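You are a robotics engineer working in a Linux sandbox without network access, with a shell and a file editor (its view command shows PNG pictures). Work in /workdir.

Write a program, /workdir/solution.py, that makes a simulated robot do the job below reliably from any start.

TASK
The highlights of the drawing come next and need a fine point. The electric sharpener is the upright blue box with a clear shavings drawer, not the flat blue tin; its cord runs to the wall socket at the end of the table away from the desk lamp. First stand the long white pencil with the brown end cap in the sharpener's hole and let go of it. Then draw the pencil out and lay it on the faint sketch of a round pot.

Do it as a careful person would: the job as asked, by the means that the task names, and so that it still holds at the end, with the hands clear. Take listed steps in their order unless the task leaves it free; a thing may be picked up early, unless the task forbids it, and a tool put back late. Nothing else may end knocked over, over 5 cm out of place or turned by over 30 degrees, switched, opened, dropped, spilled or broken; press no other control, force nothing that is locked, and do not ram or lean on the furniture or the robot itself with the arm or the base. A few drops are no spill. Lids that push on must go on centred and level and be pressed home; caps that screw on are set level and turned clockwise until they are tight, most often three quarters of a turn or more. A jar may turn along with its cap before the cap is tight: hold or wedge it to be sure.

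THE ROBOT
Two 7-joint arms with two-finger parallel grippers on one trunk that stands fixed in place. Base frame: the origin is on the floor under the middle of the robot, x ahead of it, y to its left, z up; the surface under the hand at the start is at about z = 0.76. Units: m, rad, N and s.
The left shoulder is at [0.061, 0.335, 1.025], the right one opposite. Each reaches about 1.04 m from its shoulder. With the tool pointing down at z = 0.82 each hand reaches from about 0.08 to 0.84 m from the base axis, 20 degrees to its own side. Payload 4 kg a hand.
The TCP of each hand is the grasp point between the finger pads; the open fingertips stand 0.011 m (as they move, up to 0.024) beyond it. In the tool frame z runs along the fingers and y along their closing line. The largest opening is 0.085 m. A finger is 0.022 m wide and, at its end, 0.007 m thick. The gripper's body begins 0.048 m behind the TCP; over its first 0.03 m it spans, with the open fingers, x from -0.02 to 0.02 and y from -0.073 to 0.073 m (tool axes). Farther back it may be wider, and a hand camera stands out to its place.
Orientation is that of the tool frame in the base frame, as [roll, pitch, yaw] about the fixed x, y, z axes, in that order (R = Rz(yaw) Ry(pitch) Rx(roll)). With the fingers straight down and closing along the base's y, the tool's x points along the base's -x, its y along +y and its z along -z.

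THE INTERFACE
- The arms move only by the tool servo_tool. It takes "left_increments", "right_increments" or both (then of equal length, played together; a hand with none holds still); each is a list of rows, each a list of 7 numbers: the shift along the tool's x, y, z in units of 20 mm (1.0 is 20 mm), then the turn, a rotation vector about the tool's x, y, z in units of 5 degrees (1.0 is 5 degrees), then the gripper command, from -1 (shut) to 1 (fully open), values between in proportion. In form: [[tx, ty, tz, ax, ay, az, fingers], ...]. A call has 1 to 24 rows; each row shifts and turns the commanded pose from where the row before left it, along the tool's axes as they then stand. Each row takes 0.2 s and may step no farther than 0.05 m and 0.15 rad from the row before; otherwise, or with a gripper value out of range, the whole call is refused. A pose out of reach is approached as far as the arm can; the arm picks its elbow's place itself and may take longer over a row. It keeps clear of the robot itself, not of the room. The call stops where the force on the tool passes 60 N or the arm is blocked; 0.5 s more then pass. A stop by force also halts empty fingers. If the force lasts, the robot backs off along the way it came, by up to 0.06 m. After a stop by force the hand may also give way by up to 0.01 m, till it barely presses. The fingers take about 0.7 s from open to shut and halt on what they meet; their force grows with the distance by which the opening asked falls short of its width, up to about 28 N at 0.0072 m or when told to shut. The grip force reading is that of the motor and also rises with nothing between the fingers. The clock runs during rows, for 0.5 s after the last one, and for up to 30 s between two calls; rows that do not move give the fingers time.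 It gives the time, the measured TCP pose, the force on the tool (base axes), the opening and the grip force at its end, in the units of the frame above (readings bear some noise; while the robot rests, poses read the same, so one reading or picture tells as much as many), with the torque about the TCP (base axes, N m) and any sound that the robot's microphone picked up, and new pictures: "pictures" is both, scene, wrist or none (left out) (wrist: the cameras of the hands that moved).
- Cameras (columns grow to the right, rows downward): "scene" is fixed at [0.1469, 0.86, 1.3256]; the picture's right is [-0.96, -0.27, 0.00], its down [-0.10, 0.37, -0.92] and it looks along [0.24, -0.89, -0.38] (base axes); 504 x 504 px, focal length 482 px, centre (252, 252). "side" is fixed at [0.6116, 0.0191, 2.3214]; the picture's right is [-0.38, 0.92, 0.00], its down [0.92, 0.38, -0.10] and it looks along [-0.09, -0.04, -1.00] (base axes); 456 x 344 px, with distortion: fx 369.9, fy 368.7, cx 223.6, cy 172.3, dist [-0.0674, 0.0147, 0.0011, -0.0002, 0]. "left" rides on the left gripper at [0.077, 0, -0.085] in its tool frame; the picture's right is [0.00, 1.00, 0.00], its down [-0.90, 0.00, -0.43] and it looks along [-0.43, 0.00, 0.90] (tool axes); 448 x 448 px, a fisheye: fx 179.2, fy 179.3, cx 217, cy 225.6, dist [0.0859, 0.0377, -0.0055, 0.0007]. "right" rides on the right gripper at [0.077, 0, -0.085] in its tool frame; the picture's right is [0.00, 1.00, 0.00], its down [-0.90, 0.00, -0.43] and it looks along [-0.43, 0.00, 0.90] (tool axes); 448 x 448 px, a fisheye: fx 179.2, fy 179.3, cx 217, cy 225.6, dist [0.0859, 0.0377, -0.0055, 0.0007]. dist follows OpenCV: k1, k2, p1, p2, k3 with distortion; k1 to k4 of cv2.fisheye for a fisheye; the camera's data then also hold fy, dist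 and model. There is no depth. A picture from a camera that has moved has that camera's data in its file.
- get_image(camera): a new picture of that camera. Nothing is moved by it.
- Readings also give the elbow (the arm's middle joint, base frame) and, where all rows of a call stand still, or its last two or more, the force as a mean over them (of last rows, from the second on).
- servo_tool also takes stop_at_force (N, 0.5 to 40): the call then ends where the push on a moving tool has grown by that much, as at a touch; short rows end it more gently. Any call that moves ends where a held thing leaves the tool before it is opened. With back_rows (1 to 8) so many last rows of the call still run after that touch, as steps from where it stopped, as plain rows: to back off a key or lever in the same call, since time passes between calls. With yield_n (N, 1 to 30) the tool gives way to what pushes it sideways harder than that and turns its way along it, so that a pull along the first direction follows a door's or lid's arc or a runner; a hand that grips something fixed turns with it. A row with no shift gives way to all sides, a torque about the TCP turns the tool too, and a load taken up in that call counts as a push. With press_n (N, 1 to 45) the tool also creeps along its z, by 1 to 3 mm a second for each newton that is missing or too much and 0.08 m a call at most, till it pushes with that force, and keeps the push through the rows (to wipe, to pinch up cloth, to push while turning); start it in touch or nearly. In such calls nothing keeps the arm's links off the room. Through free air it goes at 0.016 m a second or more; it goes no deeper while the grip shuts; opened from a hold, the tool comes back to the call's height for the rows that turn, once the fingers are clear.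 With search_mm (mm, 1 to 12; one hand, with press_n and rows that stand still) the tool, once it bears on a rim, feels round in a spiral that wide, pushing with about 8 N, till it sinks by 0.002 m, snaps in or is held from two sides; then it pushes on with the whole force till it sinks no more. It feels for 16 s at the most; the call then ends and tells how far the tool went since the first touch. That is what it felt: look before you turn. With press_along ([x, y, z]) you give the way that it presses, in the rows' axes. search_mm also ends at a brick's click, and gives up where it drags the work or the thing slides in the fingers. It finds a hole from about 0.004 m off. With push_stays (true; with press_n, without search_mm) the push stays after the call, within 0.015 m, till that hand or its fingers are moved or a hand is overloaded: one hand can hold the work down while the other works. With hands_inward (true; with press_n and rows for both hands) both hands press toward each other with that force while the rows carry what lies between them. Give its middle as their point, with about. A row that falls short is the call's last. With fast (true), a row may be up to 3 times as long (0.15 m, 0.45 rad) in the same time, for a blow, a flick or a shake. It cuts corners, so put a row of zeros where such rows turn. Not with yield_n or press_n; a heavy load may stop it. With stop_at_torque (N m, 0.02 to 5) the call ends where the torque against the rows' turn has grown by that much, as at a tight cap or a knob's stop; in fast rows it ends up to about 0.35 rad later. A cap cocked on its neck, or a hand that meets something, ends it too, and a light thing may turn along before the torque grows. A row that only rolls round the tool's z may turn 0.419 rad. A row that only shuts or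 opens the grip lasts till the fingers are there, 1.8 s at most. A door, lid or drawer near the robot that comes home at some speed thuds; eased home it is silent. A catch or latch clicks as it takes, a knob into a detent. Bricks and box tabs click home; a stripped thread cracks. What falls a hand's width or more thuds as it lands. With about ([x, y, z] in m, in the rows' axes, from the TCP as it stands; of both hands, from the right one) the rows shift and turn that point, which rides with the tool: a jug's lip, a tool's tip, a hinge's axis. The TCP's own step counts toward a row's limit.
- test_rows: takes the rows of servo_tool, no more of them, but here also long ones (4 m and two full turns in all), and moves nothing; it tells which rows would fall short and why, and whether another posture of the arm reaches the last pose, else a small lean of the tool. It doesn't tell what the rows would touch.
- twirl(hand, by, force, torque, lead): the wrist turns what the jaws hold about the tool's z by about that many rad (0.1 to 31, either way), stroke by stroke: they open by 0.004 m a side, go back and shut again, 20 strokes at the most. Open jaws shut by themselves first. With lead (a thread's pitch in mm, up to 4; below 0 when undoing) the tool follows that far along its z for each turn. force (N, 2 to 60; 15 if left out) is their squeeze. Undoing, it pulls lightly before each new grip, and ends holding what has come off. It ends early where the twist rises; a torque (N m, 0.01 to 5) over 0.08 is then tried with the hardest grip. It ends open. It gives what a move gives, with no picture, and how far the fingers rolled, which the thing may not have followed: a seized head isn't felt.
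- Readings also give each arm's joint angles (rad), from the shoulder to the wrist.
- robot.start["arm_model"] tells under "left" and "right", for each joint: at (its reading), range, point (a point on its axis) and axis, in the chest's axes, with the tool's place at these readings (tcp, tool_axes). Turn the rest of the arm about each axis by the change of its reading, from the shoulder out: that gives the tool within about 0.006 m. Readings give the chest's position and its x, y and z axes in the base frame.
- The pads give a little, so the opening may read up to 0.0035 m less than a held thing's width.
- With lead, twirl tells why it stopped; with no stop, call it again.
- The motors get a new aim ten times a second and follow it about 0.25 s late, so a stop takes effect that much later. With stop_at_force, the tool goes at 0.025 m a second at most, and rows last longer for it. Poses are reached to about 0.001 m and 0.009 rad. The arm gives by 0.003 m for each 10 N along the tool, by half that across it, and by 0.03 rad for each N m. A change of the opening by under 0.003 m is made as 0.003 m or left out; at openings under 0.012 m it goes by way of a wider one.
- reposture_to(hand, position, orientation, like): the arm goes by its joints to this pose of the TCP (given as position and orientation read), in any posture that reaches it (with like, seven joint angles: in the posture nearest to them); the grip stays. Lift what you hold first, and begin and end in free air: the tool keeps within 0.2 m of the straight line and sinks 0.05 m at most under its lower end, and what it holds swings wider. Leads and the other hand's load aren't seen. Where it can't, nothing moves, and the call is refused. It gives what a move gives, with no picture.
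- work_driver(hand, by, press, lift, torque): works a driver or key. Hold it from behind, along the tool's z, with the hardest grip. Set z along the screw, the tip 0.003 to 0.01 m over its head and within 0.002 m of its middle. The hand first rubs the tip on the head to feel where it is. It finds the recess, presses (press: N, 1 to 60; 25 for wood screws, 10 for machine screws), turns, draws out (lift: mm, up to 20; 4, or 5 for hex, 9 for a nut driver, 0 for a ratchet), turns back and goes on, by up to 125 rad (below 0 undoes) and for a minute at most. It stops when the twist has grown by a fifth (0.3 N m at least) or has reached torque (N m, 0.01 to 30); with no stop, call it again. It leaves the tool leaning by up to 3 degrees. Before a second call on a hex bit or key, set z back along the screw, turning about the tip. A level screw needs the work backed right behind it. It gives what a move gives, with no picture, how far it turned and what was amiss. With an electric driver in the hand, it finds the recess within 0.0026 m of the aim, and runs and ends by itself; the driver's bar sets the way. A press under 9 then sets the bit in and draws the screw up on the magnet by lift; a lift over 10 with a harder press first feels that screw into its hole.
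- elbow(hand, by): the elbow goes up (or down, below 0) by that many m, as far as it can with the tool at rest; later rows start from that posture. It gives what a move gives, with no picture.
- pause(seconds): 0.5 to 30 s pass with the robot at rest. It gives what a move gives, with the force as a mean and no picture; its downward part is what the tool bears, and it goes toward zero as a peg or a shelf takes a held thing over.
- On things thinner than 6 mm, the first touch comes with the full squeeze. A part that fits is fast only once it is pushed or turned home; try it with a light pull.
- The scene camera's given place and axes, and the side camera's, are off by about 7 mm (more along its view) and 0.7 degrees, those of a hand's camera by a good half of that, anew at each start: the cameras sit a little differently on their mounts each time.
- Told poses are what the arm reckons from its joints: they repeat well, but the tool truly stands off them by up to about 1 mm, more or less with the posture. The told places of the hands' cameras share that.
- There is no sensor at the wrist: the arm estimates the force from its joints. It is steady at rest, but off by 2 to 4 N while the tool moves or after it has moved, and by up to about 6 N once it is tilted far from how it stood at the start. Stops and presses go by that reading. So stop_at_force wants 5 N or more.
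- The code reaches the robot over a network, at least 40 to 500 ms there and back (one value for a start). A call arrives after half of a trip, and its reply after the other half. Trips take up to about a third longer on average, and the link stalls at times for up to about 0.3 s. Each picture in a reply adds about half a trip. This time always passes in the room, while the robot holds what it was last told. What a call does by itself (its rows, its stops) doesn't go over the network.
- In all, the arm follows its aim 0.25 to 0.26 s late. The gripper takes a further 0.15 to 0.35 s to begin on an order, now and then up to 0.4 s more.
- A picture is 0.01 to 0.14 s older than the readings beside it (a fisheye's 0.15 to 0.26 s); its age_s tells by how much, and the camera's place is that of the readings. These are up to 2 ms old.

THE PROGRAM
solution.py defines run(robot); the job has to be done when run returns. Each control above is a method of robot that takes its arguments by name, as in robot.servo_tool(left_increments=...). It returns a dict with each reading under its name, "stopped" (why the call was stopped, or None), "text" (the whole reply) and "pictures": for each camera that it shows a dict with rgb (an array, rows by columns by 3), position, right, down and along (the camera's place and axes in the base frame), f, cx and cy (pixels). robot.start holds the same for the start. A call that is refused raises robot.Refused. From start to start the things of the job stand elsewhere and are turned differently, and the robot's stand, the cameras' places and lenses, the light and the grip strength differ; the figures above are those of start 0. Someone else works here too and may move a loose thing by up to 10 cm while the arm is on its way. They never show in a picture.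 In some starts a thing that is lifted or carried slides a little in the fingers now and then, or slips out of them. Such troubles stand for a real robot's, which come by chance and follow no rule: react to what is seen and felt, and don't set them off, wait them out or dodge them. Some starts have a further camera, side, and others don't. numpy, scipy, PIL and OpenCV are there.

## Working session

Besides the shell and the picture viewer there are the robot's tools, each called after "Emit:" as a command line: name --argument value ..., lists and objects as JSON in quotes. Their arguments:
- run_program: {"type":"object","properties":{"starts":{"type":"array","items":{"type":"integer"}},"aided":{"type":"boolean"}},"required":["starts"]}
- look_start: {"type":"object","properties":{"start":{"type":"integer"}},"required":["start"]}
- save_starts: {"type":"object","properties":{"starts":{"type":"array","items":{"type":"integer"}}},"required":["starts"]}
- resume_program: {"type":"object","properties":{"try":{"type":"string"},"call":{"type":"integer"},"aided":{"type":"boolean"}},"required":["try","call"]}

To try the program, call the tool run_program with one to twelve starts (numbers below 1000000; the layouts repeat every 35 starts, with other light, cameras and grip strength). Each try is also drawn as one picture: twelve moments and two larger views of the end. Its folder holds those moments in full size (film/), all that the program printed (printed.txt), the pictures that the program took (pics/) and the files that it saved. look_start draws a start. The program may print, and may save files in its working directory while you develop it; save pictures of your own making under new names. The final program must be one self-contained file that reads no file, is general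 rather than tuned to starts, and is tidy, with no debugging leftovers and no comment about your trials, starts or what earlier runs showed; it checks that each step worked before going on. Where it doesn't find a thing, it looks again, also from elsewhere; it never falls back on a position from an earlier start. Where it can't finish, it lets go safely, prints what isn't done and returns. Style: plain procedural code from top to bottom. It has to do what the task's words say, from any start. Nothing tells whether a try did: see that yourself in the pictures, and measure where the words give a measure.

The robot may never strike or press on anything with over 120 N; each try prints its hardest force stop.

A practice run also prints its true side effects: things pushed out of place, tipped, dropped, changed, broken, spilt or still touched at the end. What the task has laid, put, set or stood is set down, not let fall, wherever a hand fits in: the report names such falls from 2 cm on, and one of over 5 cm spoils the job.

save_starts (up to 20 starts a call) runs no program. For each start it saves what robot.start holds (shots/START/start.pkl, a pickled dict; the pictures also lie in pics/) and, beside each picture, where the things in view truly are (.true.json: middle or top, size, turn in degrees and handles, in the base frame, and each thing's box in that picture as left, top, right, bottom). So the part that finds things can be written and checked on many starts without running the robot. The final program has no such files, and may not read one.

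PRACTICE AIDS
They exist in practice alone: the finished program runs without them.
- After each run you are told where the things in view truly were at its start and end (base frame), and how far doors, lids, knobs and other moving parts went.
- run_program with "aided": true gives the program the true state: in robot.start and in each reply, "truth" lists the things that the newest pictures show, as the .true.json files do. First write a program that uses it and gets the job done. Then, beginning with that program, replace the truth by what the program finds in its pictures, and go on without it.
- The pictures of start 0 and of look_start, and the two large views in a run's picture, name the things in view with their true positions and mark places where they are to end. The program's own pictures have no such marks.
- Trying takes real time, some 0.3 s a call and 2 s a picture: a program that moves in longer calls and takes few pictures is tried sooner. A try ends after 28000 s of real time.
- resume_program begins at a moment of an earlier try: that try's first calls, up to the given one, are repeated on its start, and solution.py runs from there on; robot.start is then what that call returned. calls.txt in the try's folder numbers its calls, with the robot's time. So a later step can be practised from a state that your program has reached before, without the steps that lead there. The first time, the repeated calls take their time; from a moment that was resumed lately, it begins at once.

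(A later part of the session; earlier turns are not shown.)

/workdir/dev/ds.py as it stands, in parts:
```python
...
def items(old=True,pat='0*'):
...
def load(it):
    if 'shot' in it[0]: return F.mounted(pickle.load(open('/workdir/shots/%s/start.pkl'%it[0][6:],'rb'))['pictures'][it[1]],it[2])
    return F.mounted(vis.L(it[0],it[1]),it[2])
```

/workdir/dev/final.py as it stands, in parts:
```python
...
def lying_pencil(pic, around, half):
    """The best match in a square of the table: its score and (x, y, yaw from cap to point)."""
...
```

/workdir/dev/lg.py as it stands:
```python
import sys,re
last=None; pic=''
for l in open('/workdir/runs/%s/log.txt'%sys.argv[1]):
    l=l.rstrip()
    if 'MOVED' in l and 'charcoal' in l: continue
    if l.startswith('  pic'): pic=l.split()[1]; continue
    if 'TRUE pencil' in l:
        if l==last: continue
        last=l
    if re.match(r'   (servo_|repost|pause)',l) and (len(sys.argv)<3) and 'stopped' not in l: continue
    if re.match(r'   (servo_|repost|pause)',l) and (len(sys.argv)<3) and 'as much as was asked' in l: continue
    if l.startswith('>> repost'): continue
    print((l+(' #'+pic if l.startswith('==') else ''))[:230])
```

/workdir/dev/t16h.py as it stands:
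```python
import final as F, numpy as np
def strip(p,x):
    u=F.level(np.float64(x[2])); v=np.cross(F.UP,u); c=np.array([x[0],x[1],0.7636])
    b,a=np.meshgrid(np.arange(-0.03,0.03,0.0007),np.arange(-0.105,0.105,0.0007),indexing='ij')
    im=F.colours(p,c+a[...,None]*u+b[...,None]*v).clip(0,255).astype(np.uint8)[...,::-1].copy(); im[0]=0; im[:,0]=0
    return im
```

Emit:
run_program --starts '[35,37,36,38,39,40,41,42]' --aided true

```text
start 35: the program ran to its end; ended at 156 s after 76 calls; force stops 0; side effects: none; picture: runs/008_start35/film.png
truly, at the start (base frame, m): white charcoal pencil middle [0.255, -0.135, 0.764], turned -4.0 degrees; sharpener top [0.886, -0.376, 0.825], turned -61.0 degrees; pot sketch middle [0.652, 0.249, 0.76], its own corners [[0.509, 0.361, 0.76], [0.499, 0.151, 0.76], [0.796, 0.138, 0.76], [0.805, 0.347, 0.76]], 100% lying open; sponge middle [0.505, -0.41, 0.776]; sandpaper block middle [0.52, -0.17, 0.764], turned -70.0 degrees; electric eraser middle [0.637, -0.39, 0.769], turned 0.0 degrees; thin paper stump middle [0.63, -0.295, 0.764], turned 5.0 degrees; hard charcoal pencil middle [0.64, -0.335, 0.763], turned -4.0 degrees; small blending brush middle [0.64, -0.25, 0.764], turned -13.0 degrees; soft charcoal pencil middle [0.567, 0.075, 0.763], turned -170.0 degrees; medium charcoal pencil middle [0.6, 0.064, 0.763], turned -168.0 degrees; pencil pot middle [0.74, -0.41, 0.81], turned -90.0 degrees; vinyl eraser middle [0.61, -0.08, 0.766], turned 15.0 degrees; medium charcoal pencil middle [0.65, 0.083, 0.763], turned -168.0 degrees; soft charcoal pencil middle [0.657, 0.102, 0.763], turned -163.0 degrees; soft charcoal pencil middle [0.642, 0.046, 0.763], turned -170.0 degrees
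truly, at the end (base frame, m): white charcoal pencil middle [0.653, 0.253, 0.764], turned 64.0 degrees; sharpener top [0.886, -0.376, 0.825], turned -61.0 degrees; pot sketch middle [0.653, 0.249, 0.76], its own corners [[0.508, 0.36, 0.76], [0.5, 0.15, 0.76], [0.797, 0.138, 0.76], [0.805, 0.348, 0.76]], 100% lying open; sponge middle [0.505, -0.41, 0.776]; medium charcoal pencil middle [0.37, 0.4, 0.763], turned -90.0 degrees; electric eraser middle [0.637, -0.39, 0.769], turned 0.0 degrees; finished leaf study middle [0.615, 0.595, 0.76], its own corners [[0.461, 0.692, 0.76], [0.472, 0.482, 0.76], [0.769, 0.498, 0.762], [0.758, 0.707, 0.76]], 100% lying open; paper blending stump middle [0.29, 0.4, 0.766], turned -90.0 degrees; hard charcoal pencil middle [0.64, -0.335, 0.763], turned -4.0 degrees; pencil pot middle [0.74, -0.41, 0.81], turned -90.0 degrees; thin paper stump middle [0.63, -0.295, 0.764], turned 5.0 degrees; drawing board middle [0.58, -0.765, 0.809], turned -90.0 degrees; small blending brush middle [0.64, -0.25, 0.764], turned -13.0 degrees; sandpaper block middle [0.52, -0.17, 0.764], turned -70.0 degrees
truly, parts that move: electric eraser button slides from 0 (shut) to 2 (open) mm: -0 at the start, -0 to -0 on the way, -0 at the end; compass leg turns from 0 (shut) to 45 (open) degrees: 0 at the start, 0 to 0 on the way, 0 at the end; drawing board clip turns from 0 (shut) to 32 (open) degrees: -0 at the start, -0 to -0 on the way, -0 at the end; dial turns from 0 (shut) to 355 (open) degrees: 0 at the start, 0 to 0 on the way, 0 at the end
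Done: the pencil stood in the sharpener and now lies on the pot sketch.
time 155.5

start 37: the program ran to its end; ended at 210 s after 94 calls; force stops 0; side effects: none; picture: runs/008_start37/film.png
truly, at the start (base frame, m): white charcoal pencil middle [0.303, -0.225, 0.764], turned 6.0 degrees; sharpener top [0.852, -0.313, 0.825], turned -104.0 degrees; pot sketch middle [0.652, 0.199, 0.76], its own corners [[0.509, 0.311, 0.76], [0.499, 0.101, 0.76], [0.796, 0.088, 0.76], [0.805, 0.298, 0.76]], 100% lying open; sandpaper block middle [0.52, -0.22, 0.764], turned -70.0 degrees; soft charcoal pencil middle [0.567, 0.025, 0.763], turned -170.0 degrees; medium charcoal pencil middle [0.6, 0.015, 0.763], turned -168.0 degrees; sponge middle [0.505, -0.46, 0.776]; soft charcoal pencil middle [0.657, 0.052, 0.763], turned -163.0 degrees; medium charcoal pencil middle [0.65, 0.033, 0.763], turned -168.0 degrees; soft charcoal pencil middle [0.642, -0.004, 0.763], turned -170.0 degrees; medium charcoal pencil middle [0.668, 0.021, 0.763], turned 12.0 degrees; medium charcoal pencil middle [0.37, 0.35, 0.763], turned -90.0 degrees; soft charcoal pencil middle [0.673, 0.046, 0.763], turned -168.0 degrees
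truly, at the end (base frame, m): white charcoal pencil middle [0.651, 0.2, 0.764], turned 62.0 degrees; sharpener top [0.852, -0.313, 0.825], turned -104.0 degrees; pot sketch middle [0.652, 0.199, 0.76], its own corners [[0.509, 0.311, 0.76], [0.499, 0.101, 0.76], [0.796, 0.088, 0.76], [0.805, 0.298, 0.76]], 100% lying open; sponge middle [0.505, -0.46, 0.776]; electric eraser middle [0.637, -0.44, 0.769], turned 0.0 degrees; finished leaf study middle [0.615, 0.545, 0.76], its own corners [[0.461, 0.642, 0.76], [0.472, 0.432, 0.76], [0.769, 0.448, 0.762], [0.758, 0.658, 0.76]], 100% lying open; medium charcoal pencil middle [0.37, 0.35, 0.763], turned -90.0 degrees; hard charcoal pencil middle [0.64, -0.385, 0.763], turned -4.0 degrees; thin paper stump middle [0.63, -0.345, 0.764], turned 5.0 degrees; pencil pot middle [0.74, -0.46, 0.81], turned -90.0 degrees; paper blending stump middle [0.29, 0.35, 0.766], turned -90.0 degrees; small blending brush middle [0.64, -0.3, 0.764], turned -13.0 degrees; sandpaper block middle [0.52, -0.22, 0.764], turned -70.0 degrees; drawing board middle [0.58, -0.815, 0.809], turned -90.0 degrees
truly, parts that move: lamp shade turns from 0 (shut) to -40 (open) degrees: 0 at the start, 0 to 0 on the way, 0 at the end; compass leg turns from 0 (shut) to 45 (open) degrees: 0 at the start, 0 to 0 on the way, 0 at the end; electric eraser button slides from 0 (shut) to 2 (open) mm: -0 at the start, -0 to -0 on the way, -0 at the end; dial turns from 0 (shut) to 355 (open) degrees: 0 at the start, 0 to 0 on the way, 0 at the end
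Done: the pencil stood in the sharpener and now lies on the pot sketch.
time 209.2

start 36: the program ran to its end; ended at 212 s after 111 calls; force stops 0; side effects: none; picture: runs/008_start36/film.png
truly, at the start (base frame, m): white charcoal pencil middle [0.35, 0.098, 0.764], turned -90.0 degrees; sharpener top [0.903, -0.174, 0.825], turned 145.0 degrees; pot sketch middle [0.702, 0.299, 0.76], its own corners [[0.559, 0.411, 0.76], [0.549, 0.201, 0.76], [0.846, 0.188, 0.76], [0.855, 0.397, 0.76]], 100% lying open; sandpaper block middle [0.57, -0.12, 0.764], turned -70.0 degrees; medium charcoal pencil middle [0.42, 0.45, 0.763], turned -90.0 degrees; soft charcoal pencil middle [0.617, 0.125, 0.763], turned -170.0 degrees; vinyl eraser middle [0.66, -0.03, 0.766], turned 15.0 degrees; paper blending stump middle [0.34, 0.45, 0.766], turned -90.0 degrees; medium charcoal pencil middle [0.65, 0.114, 0.763], turned -168.0 degrees; soft charcoal pencil middle [0.707, 0.152, 0.763], turned -163.0 degrees; medium charcoal pencil middle [0.7, 0.133, 0.763], turned -168.0 degrees; small blending brush middle [0.69, -0.2, 0.764], turned -13.0 degrees; thin paper stump middle [0.68, -0.245, 0.764], turned 5.0 degrees; medium charcoal pencil middle [0.718, 0.121, 0.763], turned 12.0 degrees; soft charcoal pencil middle [0.723, 0.146, 0.763], turned -168.0 degrees; sponge middle [0.555, -0.36, 0.776]
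truly, at the end (base frame, m): white charcoal pencil middle [0.703, 0.301, 0.764], turned 131.0 degrees; sharpener top [0.903, -0.174, 0.825], turned 145.0 degrees; pot sketch middle [0.703, 0.299, 0.76], its own corners [[0.559, 0.411, 0.76], [0.55, 0.201, 0.76], [0.846, 0.188, 0.76], [0.856, 0.397, 0.76]], 100% lying open; medium charcoal pencil middle [0.42, 0.45, 0.763], turned -90.0 degrees; sponge middle [0.555, -0.36, 0.776]; paper blending stump middle [0.34, 0.45, 0.766], turned -90.0 degrees; drawing board middle [0.63, -0.715, 0.809], turned -90.0 degrees; electric eraser middle [0.687, -0.34, 0.769], turned 0.0 degrees; finished leaf study middle [0.665, 0.645, 0.76], its own corners [[0.511, 0.742, 0.76], [0.522, 0.532, 0.76], [0.819, 0.548, 0.762], [0.808, 0.757, 0.76]], 100% lying open; hard charcoal pencil middle [0.69, -0.285, 0.763], turned -4.0 degrees; pencil pot middle [0.79, -0.36, 0.81], turned -90.0 degrees; thin paper stump middle [0.68, -0.245, 0.764], turned 5.0 degrees
truly, parts that move: electric eraser button slides from 0 (shut) to 2 (open) mm: -0 at the start, -0 to -0 on the way, -0 at the end; compass leg turns from 0 (shut) to 45 (open) degrees: 0 at the start, 0 to 0 on the way, 0 at the end; dial turns from 0 (shut) to 355 (open) degrees: 0 at the start, 0 to 0 on the way, 0 at the end
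Done: the pencil stood in the sharpener and now lies on the pot sketch.
time 211.4

start 38: the program ran to its end; ended at 150 s after 76 calls; force stops 0; side effects: none; picture: runs/008_start38/film.png
truly, at the start (base frame, m): white charcoal pencil middle [0.521, -0.071, 0.764], turned 174.0 degrees; sharpener top [0.969, -0.311, 0.825], turned 166.0 degrees; pot sketch middle [0.652, 0.199, 0.76], its own corners [[0.509, 0.311, 0.76], [0.499, 0.101, 0.76], [0.796, 0.088, 0.76], [0.805, 0.297, 0.76]], 100% lying open; sandpaper block middle [0.52, -0.22, 0.764], turned -70.0 degrees; sponge middle [0.505, -0.46, 0.776]; thin paper stump middle [0.63, -0.345, 0.764], turned 5.0 degrees; small blending brush middle [0.64, -0.3, 0.764], turned -13.0 degrees; vinyl eraser middle [0.61, -0.13, 0.766], turned 15.0 degrees; hard charcoal pencil middle [0.64, -0.385, 0.763], turned -4.0 degrees; soft charcoal pencil middle [0.567, 0.025, 0.763], turned -170.0 degrees; electric eraser middle [0.637, -0.44, 0.769], turned 0.0 degrees; medium charcoal pencil middle [0.6, 0.014, 0.763], turned -168.0 degrees; medium charcoal pencil middle [0.65, 0.033, 0.763], turned -168.0 degrees; soft charcoal pencil middle [0.657, 0.052, 0.763], turned -163.0 degrees; soft charcoal pencil middle [0.642, -0.004, 0.763], turned -170.0 degrees; medium charcoal pencil middle [0.668, 0.021, 0.763], turned 12.0 degrees
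truly, at the end (base frame, m): white charcoal pencil middle [0.653, 0.202, 0.764], turned 62.0 degrees; sharpener top [0.969, -0.311, 0.825], turned 166.0 degrees; pot sketch middle [0.652, 0.199, 0.76], its own corners [[0.509, 0.311, 0.76], [0.499, 0.101, 0.76], [0.796, 0.087, 0.76], [0.805, 0.297, 0.76]], 100% lying open; sponge middle [0.505, -0.46, 0.776]; electric eraser middle [0.637, -0.44, 0.769], turned 0.0 degrees; finished leaf study middle [0.615, 0.545, 0.76], its own corners [[0.461, 0.642, 0.76], [0.472, 0.432, 0.76], [0.769, 0.448, 0.762], [0.758, 0.657, 0.76]], 100% lying open; medium charcoal pencil middle [0.37, 0.35, 0.763], turned -90.0 degrees; hard charcoal pencil middle [0.64, -0.385, 0.763], turned -4.0 degrees; thin paper stump middle [0.63, -0.345, 0.764], turned 5.0 degrees; pencil pot middle [0.74, -0.46, 0.81], turned -90.0 degrees; paper blending stump middle [0.29, 0.35, 0.766], turned -90.0 degrees; small blending brush middle [0.64, -0.3, 0.764], turned -13.0 degrees; sandpaper block middle [0.52, -0.22, 0.764], turned -70.0 degrees; drawing board middle [0.58, -0.815, 0.809], turned -90.0 degrees
truly, parts that move: compass leg turns from 0 (shut) to 45 (open) degrees: 0 at the start, 0 to 0 on the way, 0 at the end; electric eraser button slides from 0 (shut) to 2 (open) mm: -0 at the start, -0 to -0 on the way, -0 at the end; dial turns from 0 (shut) to 355 (open) degrees: 0 at the start, 0 to 0 on the way, 0 at the end
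Done: the pencil stood in the sharpener and now lies on the pot sketch.
time 149.5

start 39: the program ran to its end; ended at 151 s after 74 calls; force stops 0; side effects: none; picture: runs/008_start39/film.png
truly, at the start (base frame, m): white charcoal pencil middle [0.412, -0.242, 0.764], turned 123.0 degrees; sharpener top [0.998, -0.437, 0.825], turned 177.0 degrees; pot sketch middle [0.652, 0.199, 0.76], its own corners [[0.509, 0.311, 0.76], [0.499, 0.101, 0.76], [0.796, 0.088, 0.76], [0.805, 0.297, 0.76]], 100% lying open; sandpaper block middle [0.52, -0.22, 0.764], turned -70.0 degrees; sponge middle [0.505, -0.46, 0.776]; thin paper stump middle [0.63, -0.345, 0.764], turned 5.0 degrees; hard charcoal pencil middle [0.64, -0.385, 0.763], turned -4.0 degrees; small blending brush middle [0.64, -0.3, 0.764], turned -13.0 degrees; electric eraser middle [0.637, -0.44, 0.769], turned 0.0 degrees; vinyl eraser middle [0.61, -0.13, 0.766], turned 15.0 degrees; pencil pot middle [0.74, -0.46, 0.81], turned -90.0 degrees; soft charcoal pencil middle [0.567, 0.025, 0.763], turned -170.0 degrees
truly, at the end (base frame, m): white charcoal pencil middle [0.654, 0.202, 0.764], turned 62.0 degrees; sharpener top [0.998, -0.437, 0.825], turned 177.0 degrees; pot sketch middle [0.652, 0.198, 0.76], its own corners [[0.508, 0.31, 0.76], [0.498, 0.1, 0.76], [0.795, 0.087, 0.76], [0.805, 0.296, 0.76]], 100% lying open; sponge middle [0.505, -0.46, 0.776]; electric eraser middle [0.637, -0.44, 0.769], turned 0.0 degrees; finished leaf study middle [0.615, 0.545, 0.76], its own corners [[0.461, 0.642, 0.76], [0.472, 0.432, 0.76], [0.769, 0.448, 0.762], [0.758, 0.657, 0.76]], 100% lying open; medium charcoal pencil middle [0.37, 0.35, 0.763], turned -90.0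 degrees; hard charcoal pencil middle [0.64, -0.385, 0.763], turned -4.0 degrees; thin paper stump middle [0.63, -0.345, 0.764], turned 5.0 degrees; pencil pot middle [0.74, -0.46, 0.81], turned -90.0 degrees; paper blending stump middle [0.29, 0.35, 0.766], turned -90.0 degrees; small blending brush middle [0.64, -0.3, 0.764], turned -13.0 degrees; sandpaper block middle [0.52, -0.22, 0.764], turned -70.0 degrees; lamp shade middle [0.671, 0.85, 1.165], turned to 0.0 degrees (shut 0.0, open -40.0); drawing board middle [0.58, -0.815, 0.809], turned -90.0 degrees
truly, parts that move: lamp shade turns from 0 (shut) to -40 (open) degrees: 0 at the start, 0 to 0 on the way, 0 at the end; compass leg turns from 0 (shut) to 45 (open) degrees: 0 at the start, 0 to 0 on the way, 0 at the end; electric eraser button slides from 0 (shut) to 2 (open) mm: -0 at the start, -0 to -0 on the way, -0 at the end; pastel box lid turns from 0 (shut) to 105 (open) degrees: -0 at the start, -0 to -0 on the way, -0 at the end; dial turns from 0 (shut) to 355 (open) degrees: 0 at the start, 0 to 0 on the way, 0 at the end
Done: the pencil stood in the sharpener and now lies on the pot sketch.
time 151.1

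start 40: the program ran to its end; ended at 234 s after 109 calls; force stops 0; side effects: none; picture: runs/008_start40/film.png
truly, at the start (base frame, m): white charcoal pencil middle [0.258, 0.079, 0.764], turned -40.0 degrees; sharpener top [0.959, -0.385, 0.825], turned -142.0 degrees; pot sketch middle [0.652, 0.299, 0.76], its own corners [[0.509, 0.411, 0.76], [0.499, 0.201, 0.76], [0.796, 0.188, 0.76], [0.805, 0.397, 0.76]], 100% lying open; sponge middle [0.505, -0.36, 0.776]; sandpaper block middle [0.52, -0.12, 0.764], turned -70.0 degrees; thin paper stump middle [0.63, -0.245, 0.764], turned 5.0 degrees; hard charcoal pencil middle [0.64, -0.285, 0.763], turned -4.0 degrees; electric eraser middle [0.637, -0.34, 0.769], turned 0.0 degrees; small blending brush middle [0.64, -0.2, 0.764], turned -13.0 degrees; pencil pot middle [0.74, -0.36, 0.81], turned -90.0 degrees; vinyl eraser middle [0.61, -0.03, 0.766], turned 15.0 degrees; soft charcoal pencil middle [0.567, 0.125, 0.763], turned -170.0 degrees; medium charcoal pencil middle [0.6, 0.114, 0.763], turned -168.0 degrees; medium charcoal pencil middle [0.65, 0.133, 0.763], turned -168.0 degrees; soft charcoal pencil middle [0.642, 0.096, 0.763], turned -170.0 degrees; soft charcoal pencil middle [0.657, 0.152, 0.763], turned -163.0 degrees
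truly, at the end (base frame, m): white charcoal pencil middle [0.65, 0.299, 0.764], turned 67.0 degrees; sharpener top [0.959, -0.385, 0.825], turned -142.0 degrees; pot sketch middle [0.652, 0.299, 0.76], its own corners [[0.508, 0.41, 0.76], [0.499, 0.2, 0.76], [0.796, 0.188, 0.76], [0.805, 0.398, 0.76]], 100% lying open; sponge middle [0.505, -0.36, 0.776]; medium charcoal pencil middle [0.37, 0.45, 0.763], turned -90.0 degrees; paper blending stump middle [0.29, 0.45, 0.766], turned -90.0 degrees; electric eraser middle [0.637, -0.34, 0.769], turned 0.0 degrees; drawing board middle [0.58, -0.715, 0.809], turned -90.0 degrees; finished leaf study middle [0.615, 0.645, 0.76], its own corners [[0.461, 0.742, 0.76], [0.472, 0.532, 0.76], [0.769, 0.548, 0.762], [0.758, 0.757, 0.76]], 100% lying open; pencil pot middle [0.74, -0.36, 0.81], turned -90.0 degrees; hard charcoal pencil middle [0.64, -0.285, 0.763], turned -4.0 degrees; thin paper stump middle [0.63, -0.245, 0.764], turned 5.0 degrees; drawing board clip middle [0.722, -0.715, 0.814], turned to -0.0 degrees (shut 0.0, open 32.0)
truly, parts that move: electric eraser button slides from 0 (shut) to 2 (open) mm: -0 at the start, -0 to -0 on the way, -0 at the end; compass leg turns from 0 (shut) to 45 (open) degrees: 0 at the start, 0 to 0 on the way, 0 at the end; drawing board clip turns from 0 (shut) to 32 (open) degrees: -0 at the start, -0 to -0 on the way, -0 at the end; pastel box lid turns from 0 (shut) to 105 (open) degrees: -0 at the start, -0 to -0 on the way, -0 at the end; dial turns from 0 (shut) to 355 (open) degrees: 0 at the start, 0 to 0 on the way, 0 at the end
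Done: the pencil stood in the sharpener and now lies on the pot sketch.
time 234.0

start 41: the program ran to its end; ended at 162 s after 74 calls; force stops 0; side effects: none; picture: runs/008_start41/film.png
truly, at the start (base frame, m): white charcoal pencil middle [0.287, -0.18, 0.764], turned -75.0 degrees; sharpener top [0.971, -0.287, 0.825], turned -128.0 degrees; pot sketch middle [0.652, 0.249, 0.76], its own corners [[0.509, 0.361, 0.76], [0.499, 0.151, 0.76], [0.796, 0.138, 0.76], [0.805, 0.347, 0.76]], 100% lying open; sponge middle [0.505, -0.41, 0.776]; sandpaper block middle [0.52, -0.17, 0.764], turned -70.0 degrees; soft charcoal pencil middle [0.567, 0.075, 0.763], turned -170.0 degrees; thin paper stump middle [0.63, -0.295, 0.764], turned 5.0 degrees; hard charcoal pencil middle [0.64, -0.335, 0.763], turned -4.0 degrees; medium charcoal pencil middle [0.6, 0.064, 0.763], turned -168.0 degrees; electric eraser middle [0.637, -0.39, 0.769], turned 0.0 degrees; small blending brush middle [0.64, -0.25, 0.764], turned -13.0 degrees; medium charcoal pencil middle [0.65, 0.083, 0.763], turned -168.0 degrees; soft charcoal pencil middle [0.657, 0.102, 0.763], turned -163.0 degrees; soft charcoal pencil middle [0.642, 0.046, 0.763], turned -170.0 degrees; medium charcoal pencil middle [0.668, 0.071, 0.763], turned 12.0 degrees; soft charcoal pencil middle [0.673, 0.096, 0.763], turned -168.0 degrees
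truly, at the end (base frame, m): white charcoal pencil middle [0.657, 0.244, 0.764], turned 64.0 degrees; sharpener top [0.971, -0.287, 0.825], turned -128.0 degrees; pot sketch middle [0.653, 0.25, 0.76], its own corners [[0.509, 0.361, 0.76], [0.5, 0.151, 0.76], [0.797, 0.138, 0.76], [0.806, 0.348, 0.76]], 100% lying open; sponge middle [0.505, -0.41, 0.776]; medium charcoal pencil middle [0.37, 0.4, 0.763], turned -90.0 degrees; electric eraser middle [0.637, -0.39, 0.769], turned 0.0 degrees; finished leaf study middle [0.615, 0.595, 0.76], its own corners [[0.461, 0.692, 0.76], [0.472, 0.482, 0.76], [0.769, 0.498, 0.762], [0.758, 0.707, 0.76]], 100% lying open; paper blending stump middle [0.29, 0.4, 0.766], turned -90.0 degrees; hard charcoal pencil middle [0.64, -0.335, 0.763], turned -4.0 degrees; pencil pot middle [0.74, -0.41, 0.81], turned -90.0 degrees; thin paper stump middle [0.63, -0.295, 0.764], turned 5.0 degrees; drawing board middle [0.58, -0.765, 0.809], turned -90.0 degrees; small blending brush middle [0.64, -0.25, 0.764], turned -13.0 degrees; sandpaper block middle [0.52, -0.17, 0.764], turned -70.0 degrees
truly, parts that move: electric eraser button slides from 0 (shut) to 2 (open) mm: -0 at the start, -0 to -0 on the way, -0 at the end; compass leg turns from 0 (shut) to 45 (open) degrees: 0 at the start, 0 to 0 on the way, 0 at the end; dial turns from 0 (shut) to 355 (open) degrees: 0 at the start, 0 to 0 on the way, 0 at the end
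Done: the pencil stood in the sharpener and now lies on the pot sketch.
time 161.4

start 42: the program ran to its end; ended at 151 s after 72 calls; force stops 0; side effects: none; picture: runs/008_start42/film.png
truly, at the start (base frame, m): white charcoal pencil middle [0.47, -0.045, 0.764], turned 12.0 degrees; sharpener top [0.981, -0.305, 0.825], turned -148.0 degrees; pot sketch middle [0.652, 0.249, 0.76], its own corners [[0.509, 0.361, 0.76], [0.499, 0.151, 0.76], [0.796, 0.138, 0.76], [0.805, 0.348, 0.76]], 100% lying open; sandpaper block middle [0.52, -0.17, 0.764], turned -70.0 degrees; soft charcoal pencil middle [0.567, 0.075, 0.763], turned -170.0 degrees; medium charcoal pencil middle [0.6, 0.065, 0.763], turned -168.0 degrees; vinyl eraser middle [0.61, -0.08, 0.766], turned 15.0 degrees; sponge middle [0.505, -0.41, 0.776]; medium charcoal pencil middle [0.65, 0.083, 0.763], turned -168.0 degrees; soft charcoal pencil middle [0.657, 0.102, 0.763], turned -163.0 degrees; soft charcoal pencil middle [0.642, 0.046, 0.763], turned -170.0 degrees; small blending brush middle [0.64, -0.25, 0.764], turned -13.0 degrees; thin paper stump middle [0.63, -0.295, 0.764], turned 5.0 degrees; medium charcoal pencil middle [0.668, 0.071, 0.763], turned 12.0 degrees; soft charcoal pencil middle [0.673, 0.096, 0.763], turned -168.0 degrees
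truly, at the end (base frame, m): white charcoal pencil middle [0.646, 0.254, 0.764], turned 65.0 degrees; sharpener top [0.981, -0.305, 0.825], turned -148.0 degrees; pot sketch middle [0.652, 0.249, 0.76], its own corners [[0.509, 0.361, 0.76], [0.499, 0.151, 0.76], [0.796, 0.138, 0.76], [0.805, 0.347, 0.76]], 100% lying open; sponge middle [0.505, -0.41, 0.776]; medium charcoal pencil middle [0.37, 0.4, 0.763], turned -90.0 degrees; electric eraser middle [0.637, -0.39, 0.769], turned 0.0 degrees; finished leaf study middle [0.615, 0.595, 0.76], its own corners [[0.461, 0.692, 0.76], [0.472, 0.482, 0.76], [0.769, 0.498, 0.762], [0.758, 0.708, 0.76]], 100% lying open; paper blending stump middle [0.29, 0.4, 0.766], turned -90.0 degrees; hard charcoal pencil middle [0.64, -0.335, 0.763], turned -4.0 degrees; pencil pot middle [0.74, -0.41, 0.81], turned -90.0 degrees; thin paper stump middle [0.63, -0.295, 0.764], turned 5.0 degrees; drawing board middle [0.58, -0.765, 0.809], turned -90.0 degrees; small blending brush middle [0.64, -0.25, 0.764], turned -13.0 degrees; sandpaper block middle [0.52, -0.17, 0.764], turned -70.0 degrees
truly, parts that move: electric eraser button slides from 0 (shut) to 2 (open) mm: -0 at the start, -0 to -0 on the way, -0 at the end; compass leg turns from 0 (shut) to 45 (open) degrees: 0 at the start, 0 to 0 on the way, 0 at the end; dial turns from 0 (shut) to 355 (open) degrees: 0 at the start, 0 to 0 on the way, 0 at the end
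Done: the pencil stood in the sharpener and now lies on the pot sketch.
time 151.2
```

```bash
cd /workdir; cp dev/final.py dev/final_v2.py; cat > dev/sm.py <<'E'
import sys,re,glob
for f in sorted(glob.glob('/workdir/runs/%s_start*/log.txt'%sys.argv[1])):
    out=[]
    for l in open(f):
        l=l.rstrip()
        if l.startswith('== lying'): out.append('L%.1f'%float(l.split('(')[1].split(',')[0]))
        elif l.startswith('== held'): v=re.findall(r'-?\d+\.\d*',l); out.append('h(%.0f,%.1f°)'%(float(v[0])*1000,float(v[3])*57.3))
        elif l.startswith('!!'): out.append('['+l+']')
        elif 'MOVED' in l and 'charcoal' not in l: out.append('{'+l.strip()[11:]+'}')
        elif 'REFUSED' in l: out.append('REFUSED')
        elif l.startswith('>> ') and l.split()[1] in('shift','pick_up','insert','set_down','draw_out','let_go'): out.append(l.split()[1]+(':'+l.split()[2][1] if l.split()[1] in('pick_up','set_down') else ''))
        elif l.startswith('== ') and (' None' in l or 'False' in l): out.append('NO-'+l.split()[1])
        elif l.startswith('== measure'): out.append('mouth')
    print(f.split('/')[-2],' '.join(out))
E
python3 dev/sm.py 008
```

```text
008_start35 L5.6 pick_up:r L9.6 L6.0 mouth insert h(-105,1.6°) h(-104,1.4°) h(-104,1.2°) h(-104,1.3°) draw_out set_down:r L5.2
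008_start36 L6.4 pick_up:r L13.4 L9.4 mouth insert h(-105,2.1°) h(-105,1.8°) h(-105,1.6°) h(-106,1.5°) h(-105,1.6°) draw_out set_down:r L14.3 shift pick_up:l L10.8 L12.9 set_down:l L8.0
008_start37 L5.3 shift pick_up:r L13.0 L5.8 set_down:r L8.4 pick_up:r L10.1 L7.6 mouth insert h(-108,-4.3°) h(-108,-0.3°) h(-108,-0.2°) draw_out set_down:r L4.7
008_start38 L7.6 pick_up:r L9.6 L10.0 mouth insert h(-110,1.0°) h(-110,1.0°) h(-110,0.9°) h(-110,1.0°) h(-110,1.0°) draw_out set_down:r L6.6
008_start39 L5.4 pick_up:r L10.2 L10.6 mouth insert h(-109,0.9°) h(-109,0.9°) h(-109,0.9°) h(-109,1.0°) draw_out set_down:r L5.4
008_start40 L5.4 shift pick_up:l L10.2 L12.6 set_down:l L11.5 pick_up:r L9.1 L2.6 mouth insert h(-105,1.1°) h(-105,0.8°) h(-105,0.6°) draw_out set_down:r L5.9
008_start41 L6.9 pick_up:r L10.4 L4.0 mouth insert h(-104,1.7°) h(-103,1.9°) h(-103,1.7°) h(-103,1.7°) draw_out set_down:r L5.1
008_start42 L6.4 pick_up:r L10.5 L8.3 mouth insert h(-107,0.6°) h(-107,0.3°) draw_out set_down:r L6.8
```

View /workdir/runs/008_start40/film.png

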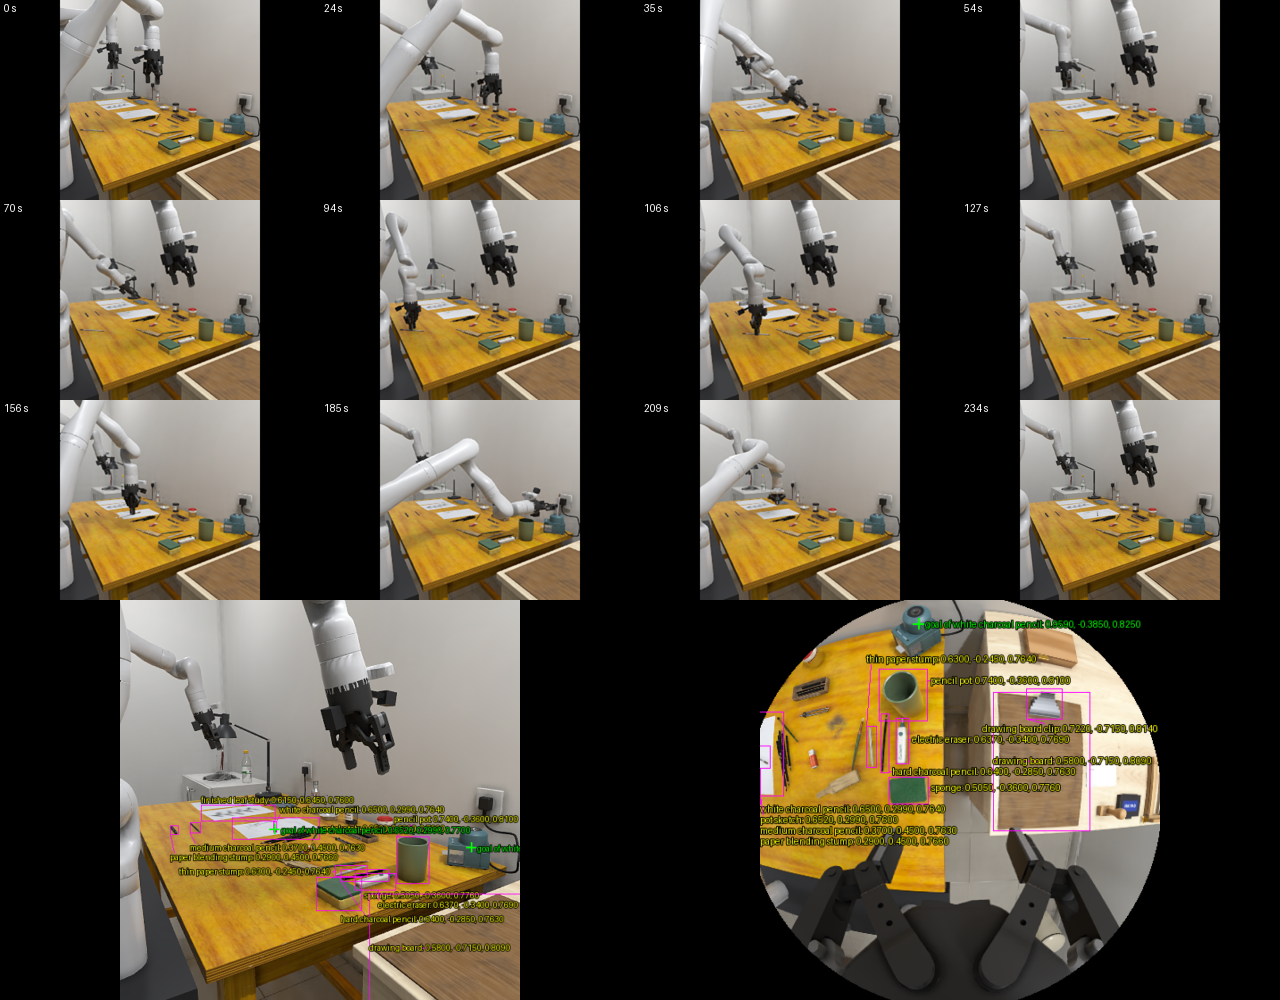

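```bash
cd /workdir; python3 dev/lg.py 008_start40 | grep -n "lying" ; python3 dev/lg.py 008_start41 | grep "lying"; for s in 36 38; do python3 dev/lg.py 008_start$s v | sed -n '/>> insert/,/>> find_standing/p' | cut -c1-150 | sed 's/ q \[.*\]//' ; done; cd dev; python3 - <<'E'
import ds,vis,final as F,numpy as np,cv2
from t16h import strip
ims=[]
for it in ds.items(False,'008*'):
    if it[3] is None: continue
    p=ds.load(it)
    if p['origin'][2]<0.89:
        s,r=F.lying_pencil(p,it[3],0.14); im=cv2.resize(strip(p,r),None,fx=1.5,fy=1.5); cv2.putText(im,'%s %.1f'%(it[0][-2:],s),(5,15),0,0.5,(255,255,255)); ims.append(im)
while len(ims)%3: ims.append(0*ims[0])
cv2.imwrite('/workdir/view/z.png',np.vstack([np.hstack(ims[i:i+3]) for i in range(0,len(ims),3)]))
E
```

```text
7:== lying_pencil (5.3771, [0.255  0.0833 5.581 ]) 1.4s #6
11:== lying_pencil (10.1701, [0.2582 0.0783 5.578 ]) 1.4s #11
12:== lying_pencil (12.6449, [0.2583 0.078  5.576 ]) 1.2s #12
17:== lying_pencil (11.468, [ 0.3423 -0.1161  5.607 ]) 1.7s #13
19:== lying_pencil (9.1411, [ 0.3441 -0.1147  5.61  ]) 1.2s #14
20:== lying_pencil (2.5549, [ 0.3454 -0.1147  5.61  ]) 1.0s #15
52:== lying_pencil (5.8733, [0.6461 0.3042 1.243 ]) 1.0s #26
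== lying_pencil (6.8678, [ 0.2881 -0.1796  4.978 ]) 0.9s #6
== lying_pencil (10.3807, [ 0.2895 -0.181   4.978 ]) 1.0s #7
== lying_pencil (4.0032, [ 0.2897 -0.182   4.977 ]) 1.5s #8
== lying_pencil (5.0732, [0.6594 0.2469 1.12  ]) 1.0s #20
>> insert (right, [ 0.9038 -0.1735  0.8682])
   servo_ r t 82.1 [0.8846, -0.1765, 1.0044] F [-3.5, -0.6, -2.0] w 0.0069
   TRUE pencil [ 0.905 -0.173  0.977] 2.0 90
== held_pencil ([-0.1051 -0.0002  0.0239], 0.037, pic) 0.0s #12
   servo_ r t 84.2 [0.8844, -0.1761, 0.9792] F [-3.8, -2.7, -1.3] w 0.0069
   TRUE pencil [ 0.905 -0.173  0.952] 3.0 90
== held_pencil ([-0.1054  0.0002  0.0233], 0.031, pic) 0.0s #13
   servo_ r t 85.5 [0.8836, -0.1781, 0.9814] F [-1.1, -1.0, -2.5] w 0.0069
   TRUE pencil [ 0.903 -0.175  0.954] -169.0 89
== held_pencil ([-0.105   0.0002  0.0229], 0.028, pic) 0.0s #14
   servo_ r t 86.8 [0.8849, -0.1759, 0.9817] F [-1.0, -1.2, -3.2] w 0.0069
   TRUE pencil [ 0.904 -0.172  0.954] -169.0 89
== held_pencil ([-0.1055  0.0002  0.0227], 0.026, pic) 0.0s #15
   servo_ r t 88.0 [0.8837, -0.1779, 0.9808] F [-0.9, -1.5, -3.3] w 0.0069
   TRUE pencil [ 0.904 -0.174  0.953] -169.0 89
== held_pencil ([-0.1053  0.0002  0.0229], 0.028, pic) 0.0s #16
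== rim_shows True 0.0s #16
   servo_ r t 93.5 [0.8844, -0.1771, 0.9338] F [-0.9, -1.0, -2.9] w 0.0069
   servo_ r t 94.3 [0.8844, -0.1771, 0.9343] F [-0.9, -0.9, -2.9] w 0.0069
   servo_ r t 96.5 [0.8847, -0.1769, 0.9336] F [0.1, -0.3, -1.4] w 0.0069 stopped in row 8 (right hand
   TRUE pencil [ 0.904 -0.173  0.906] -166.0 88
== rim_shows True 0.0s #17
   servo_ r t 98.4 [0.8845, -0.1768, 0.9333] F [0.2, -0.3, -2.7] w 0.0851
   pause r t 100.9 [0.8845, -0.1768, 0.9333] F [0.3, -0.4, -2.9] w 0.0851
>> find_standing_pencil (right, [ 0.9038 -0.1735  0.8682])
>> insert (right, [ 0.97   -0.3113  0.8679])
   servo_ r t 78.4 [0.9493, -0.3122, 1.0053] F [1.8, -2.2, -1.3] w 0.0067
   TRUE pencil [ 0.969 -0.311  0.974] 20.0 90
== held_pencil ([-0.1102  0.0023  0.0219], 0.017, pic) 0.0s #12
   servo_ r t 80.4 [0.9502, -0.3114, 0.9852] F [0.0, -3.9, -1.3] w 0.0067
   TRUE pencil [ 0.97  -0.311  0.954] 23.0 90
== held_pencil ([-0.11    0.0008  0.0219], 0.017, pic) 0.0s #13
   servo_ r t 81.8 [0.9495, -0.3121, 0.9859] F [3.4, -2.9, -1.7] w 0.0067
   TRUE pencil [ 0.968 -0.312  0.954] -170.0 89
== held_pencil ([-0.1102  0.0008  0.0217], 0.015, pic) 0.0s #14
   servo_ r t 83.2 [0.95, -0.3106, 0.9845] F [3.3, -3.0, -0.8] w 0.0067
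   TRUE pencil [ 0.969 -0.31   0.953] -170.0 89
== held_pencil ([-0.1103  0.0008  0.0219], 0.017, pic) 0.0s #15
   servo_ r t 84.6 [0.9506, -0.3113, 0.986] F [3.1, -3.5, -1.6] w 0.0067
   TRUE pencil [ 0.969 -0.311  0.954] -170.0 89
== held_pencil ([-0.1103  0.0005  0.0219], 0.017, pic) 0.0s #16
== rim_shows True 0.0s #16
   servo_ r t 90.2 [0.9501, -0.3111, 0.9401] F [1.7, -1.2, -0.5] w 0.0067
   servo_ r t 91.0 [0.9501, -0.3111, 0.9405] F [1.9, -1.3, -0.5] w 0.0067
   servo_ r t 93.7 [0.95, -0.3107, 0.9376] F [2.6, -1.1, 0.4] w 0.0067 stopped in row 10 (right hand): 
   TRUE pencil [ 0.969 -0.31   0.906] -164.0 89
== rim_shows True 0.0s #17
   servo_ r t 95.6 [0.9499, -0.3107, 0.9366] F [2.7, -1.1, -0.8] w 0.0851
   pause r t 98.2 [0.9499, -0.3107, 0.9367] F [2.5, -1.1, -0.7] w 0.0851
>> find_standing_pencil (right, [ 0.97   -0.3113  0.8679])
```

View /workdir/view/z.png

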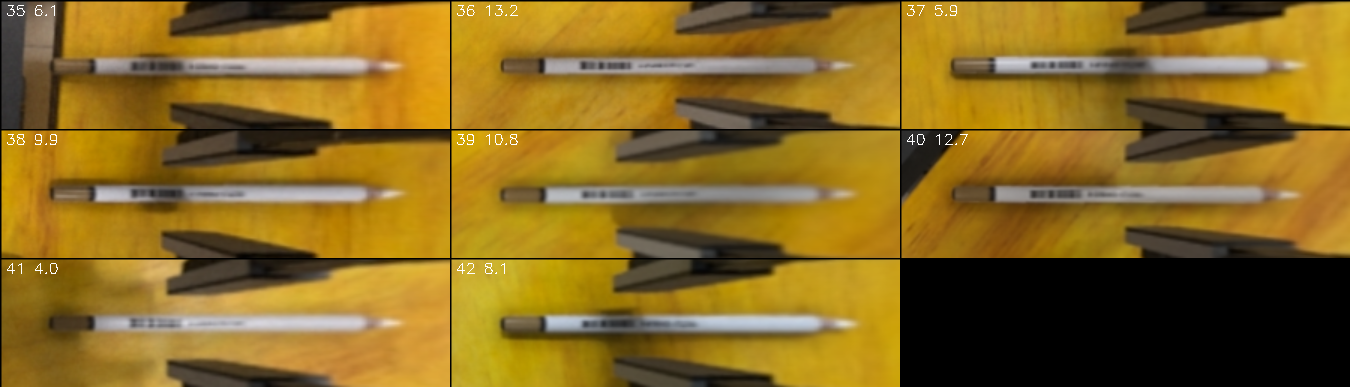

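```bash
cd /workdir/dev; python3 - <<'E'
import ds,vis,final as F,numpy as np,cv2
from t16h import strip
its=[it for it in ds.items(False,'008_start40') if it[1]=='p015']; it=its[0]
it=(it[0],it[1],[i for i in ds.items(False,'008_start40') if i[1]=='p006'][0][2],it[3]); p=ds.load(it); print(p['origin'],it[3])
s,r=F.lying_pencil(p,np.array([0.3441,-0.1147]),0.14); print(s,r)
a=cv2.resize(strip(p,r),None,fx=2,fy=2); b=cv2.resize(p['rgb'].astype(np.uint8)[...,::-1],(a.shape[1],a.shape[1]))
cv2.imwrite('/workdir/view/z.png',np.vstack([a,b]))
E
```

```text
[ 0.26 -0.05  0.89] [ 0.34 -0.12 -0.66]
2.5635202319723462 [ 0.35 -0.11  5.61]
```

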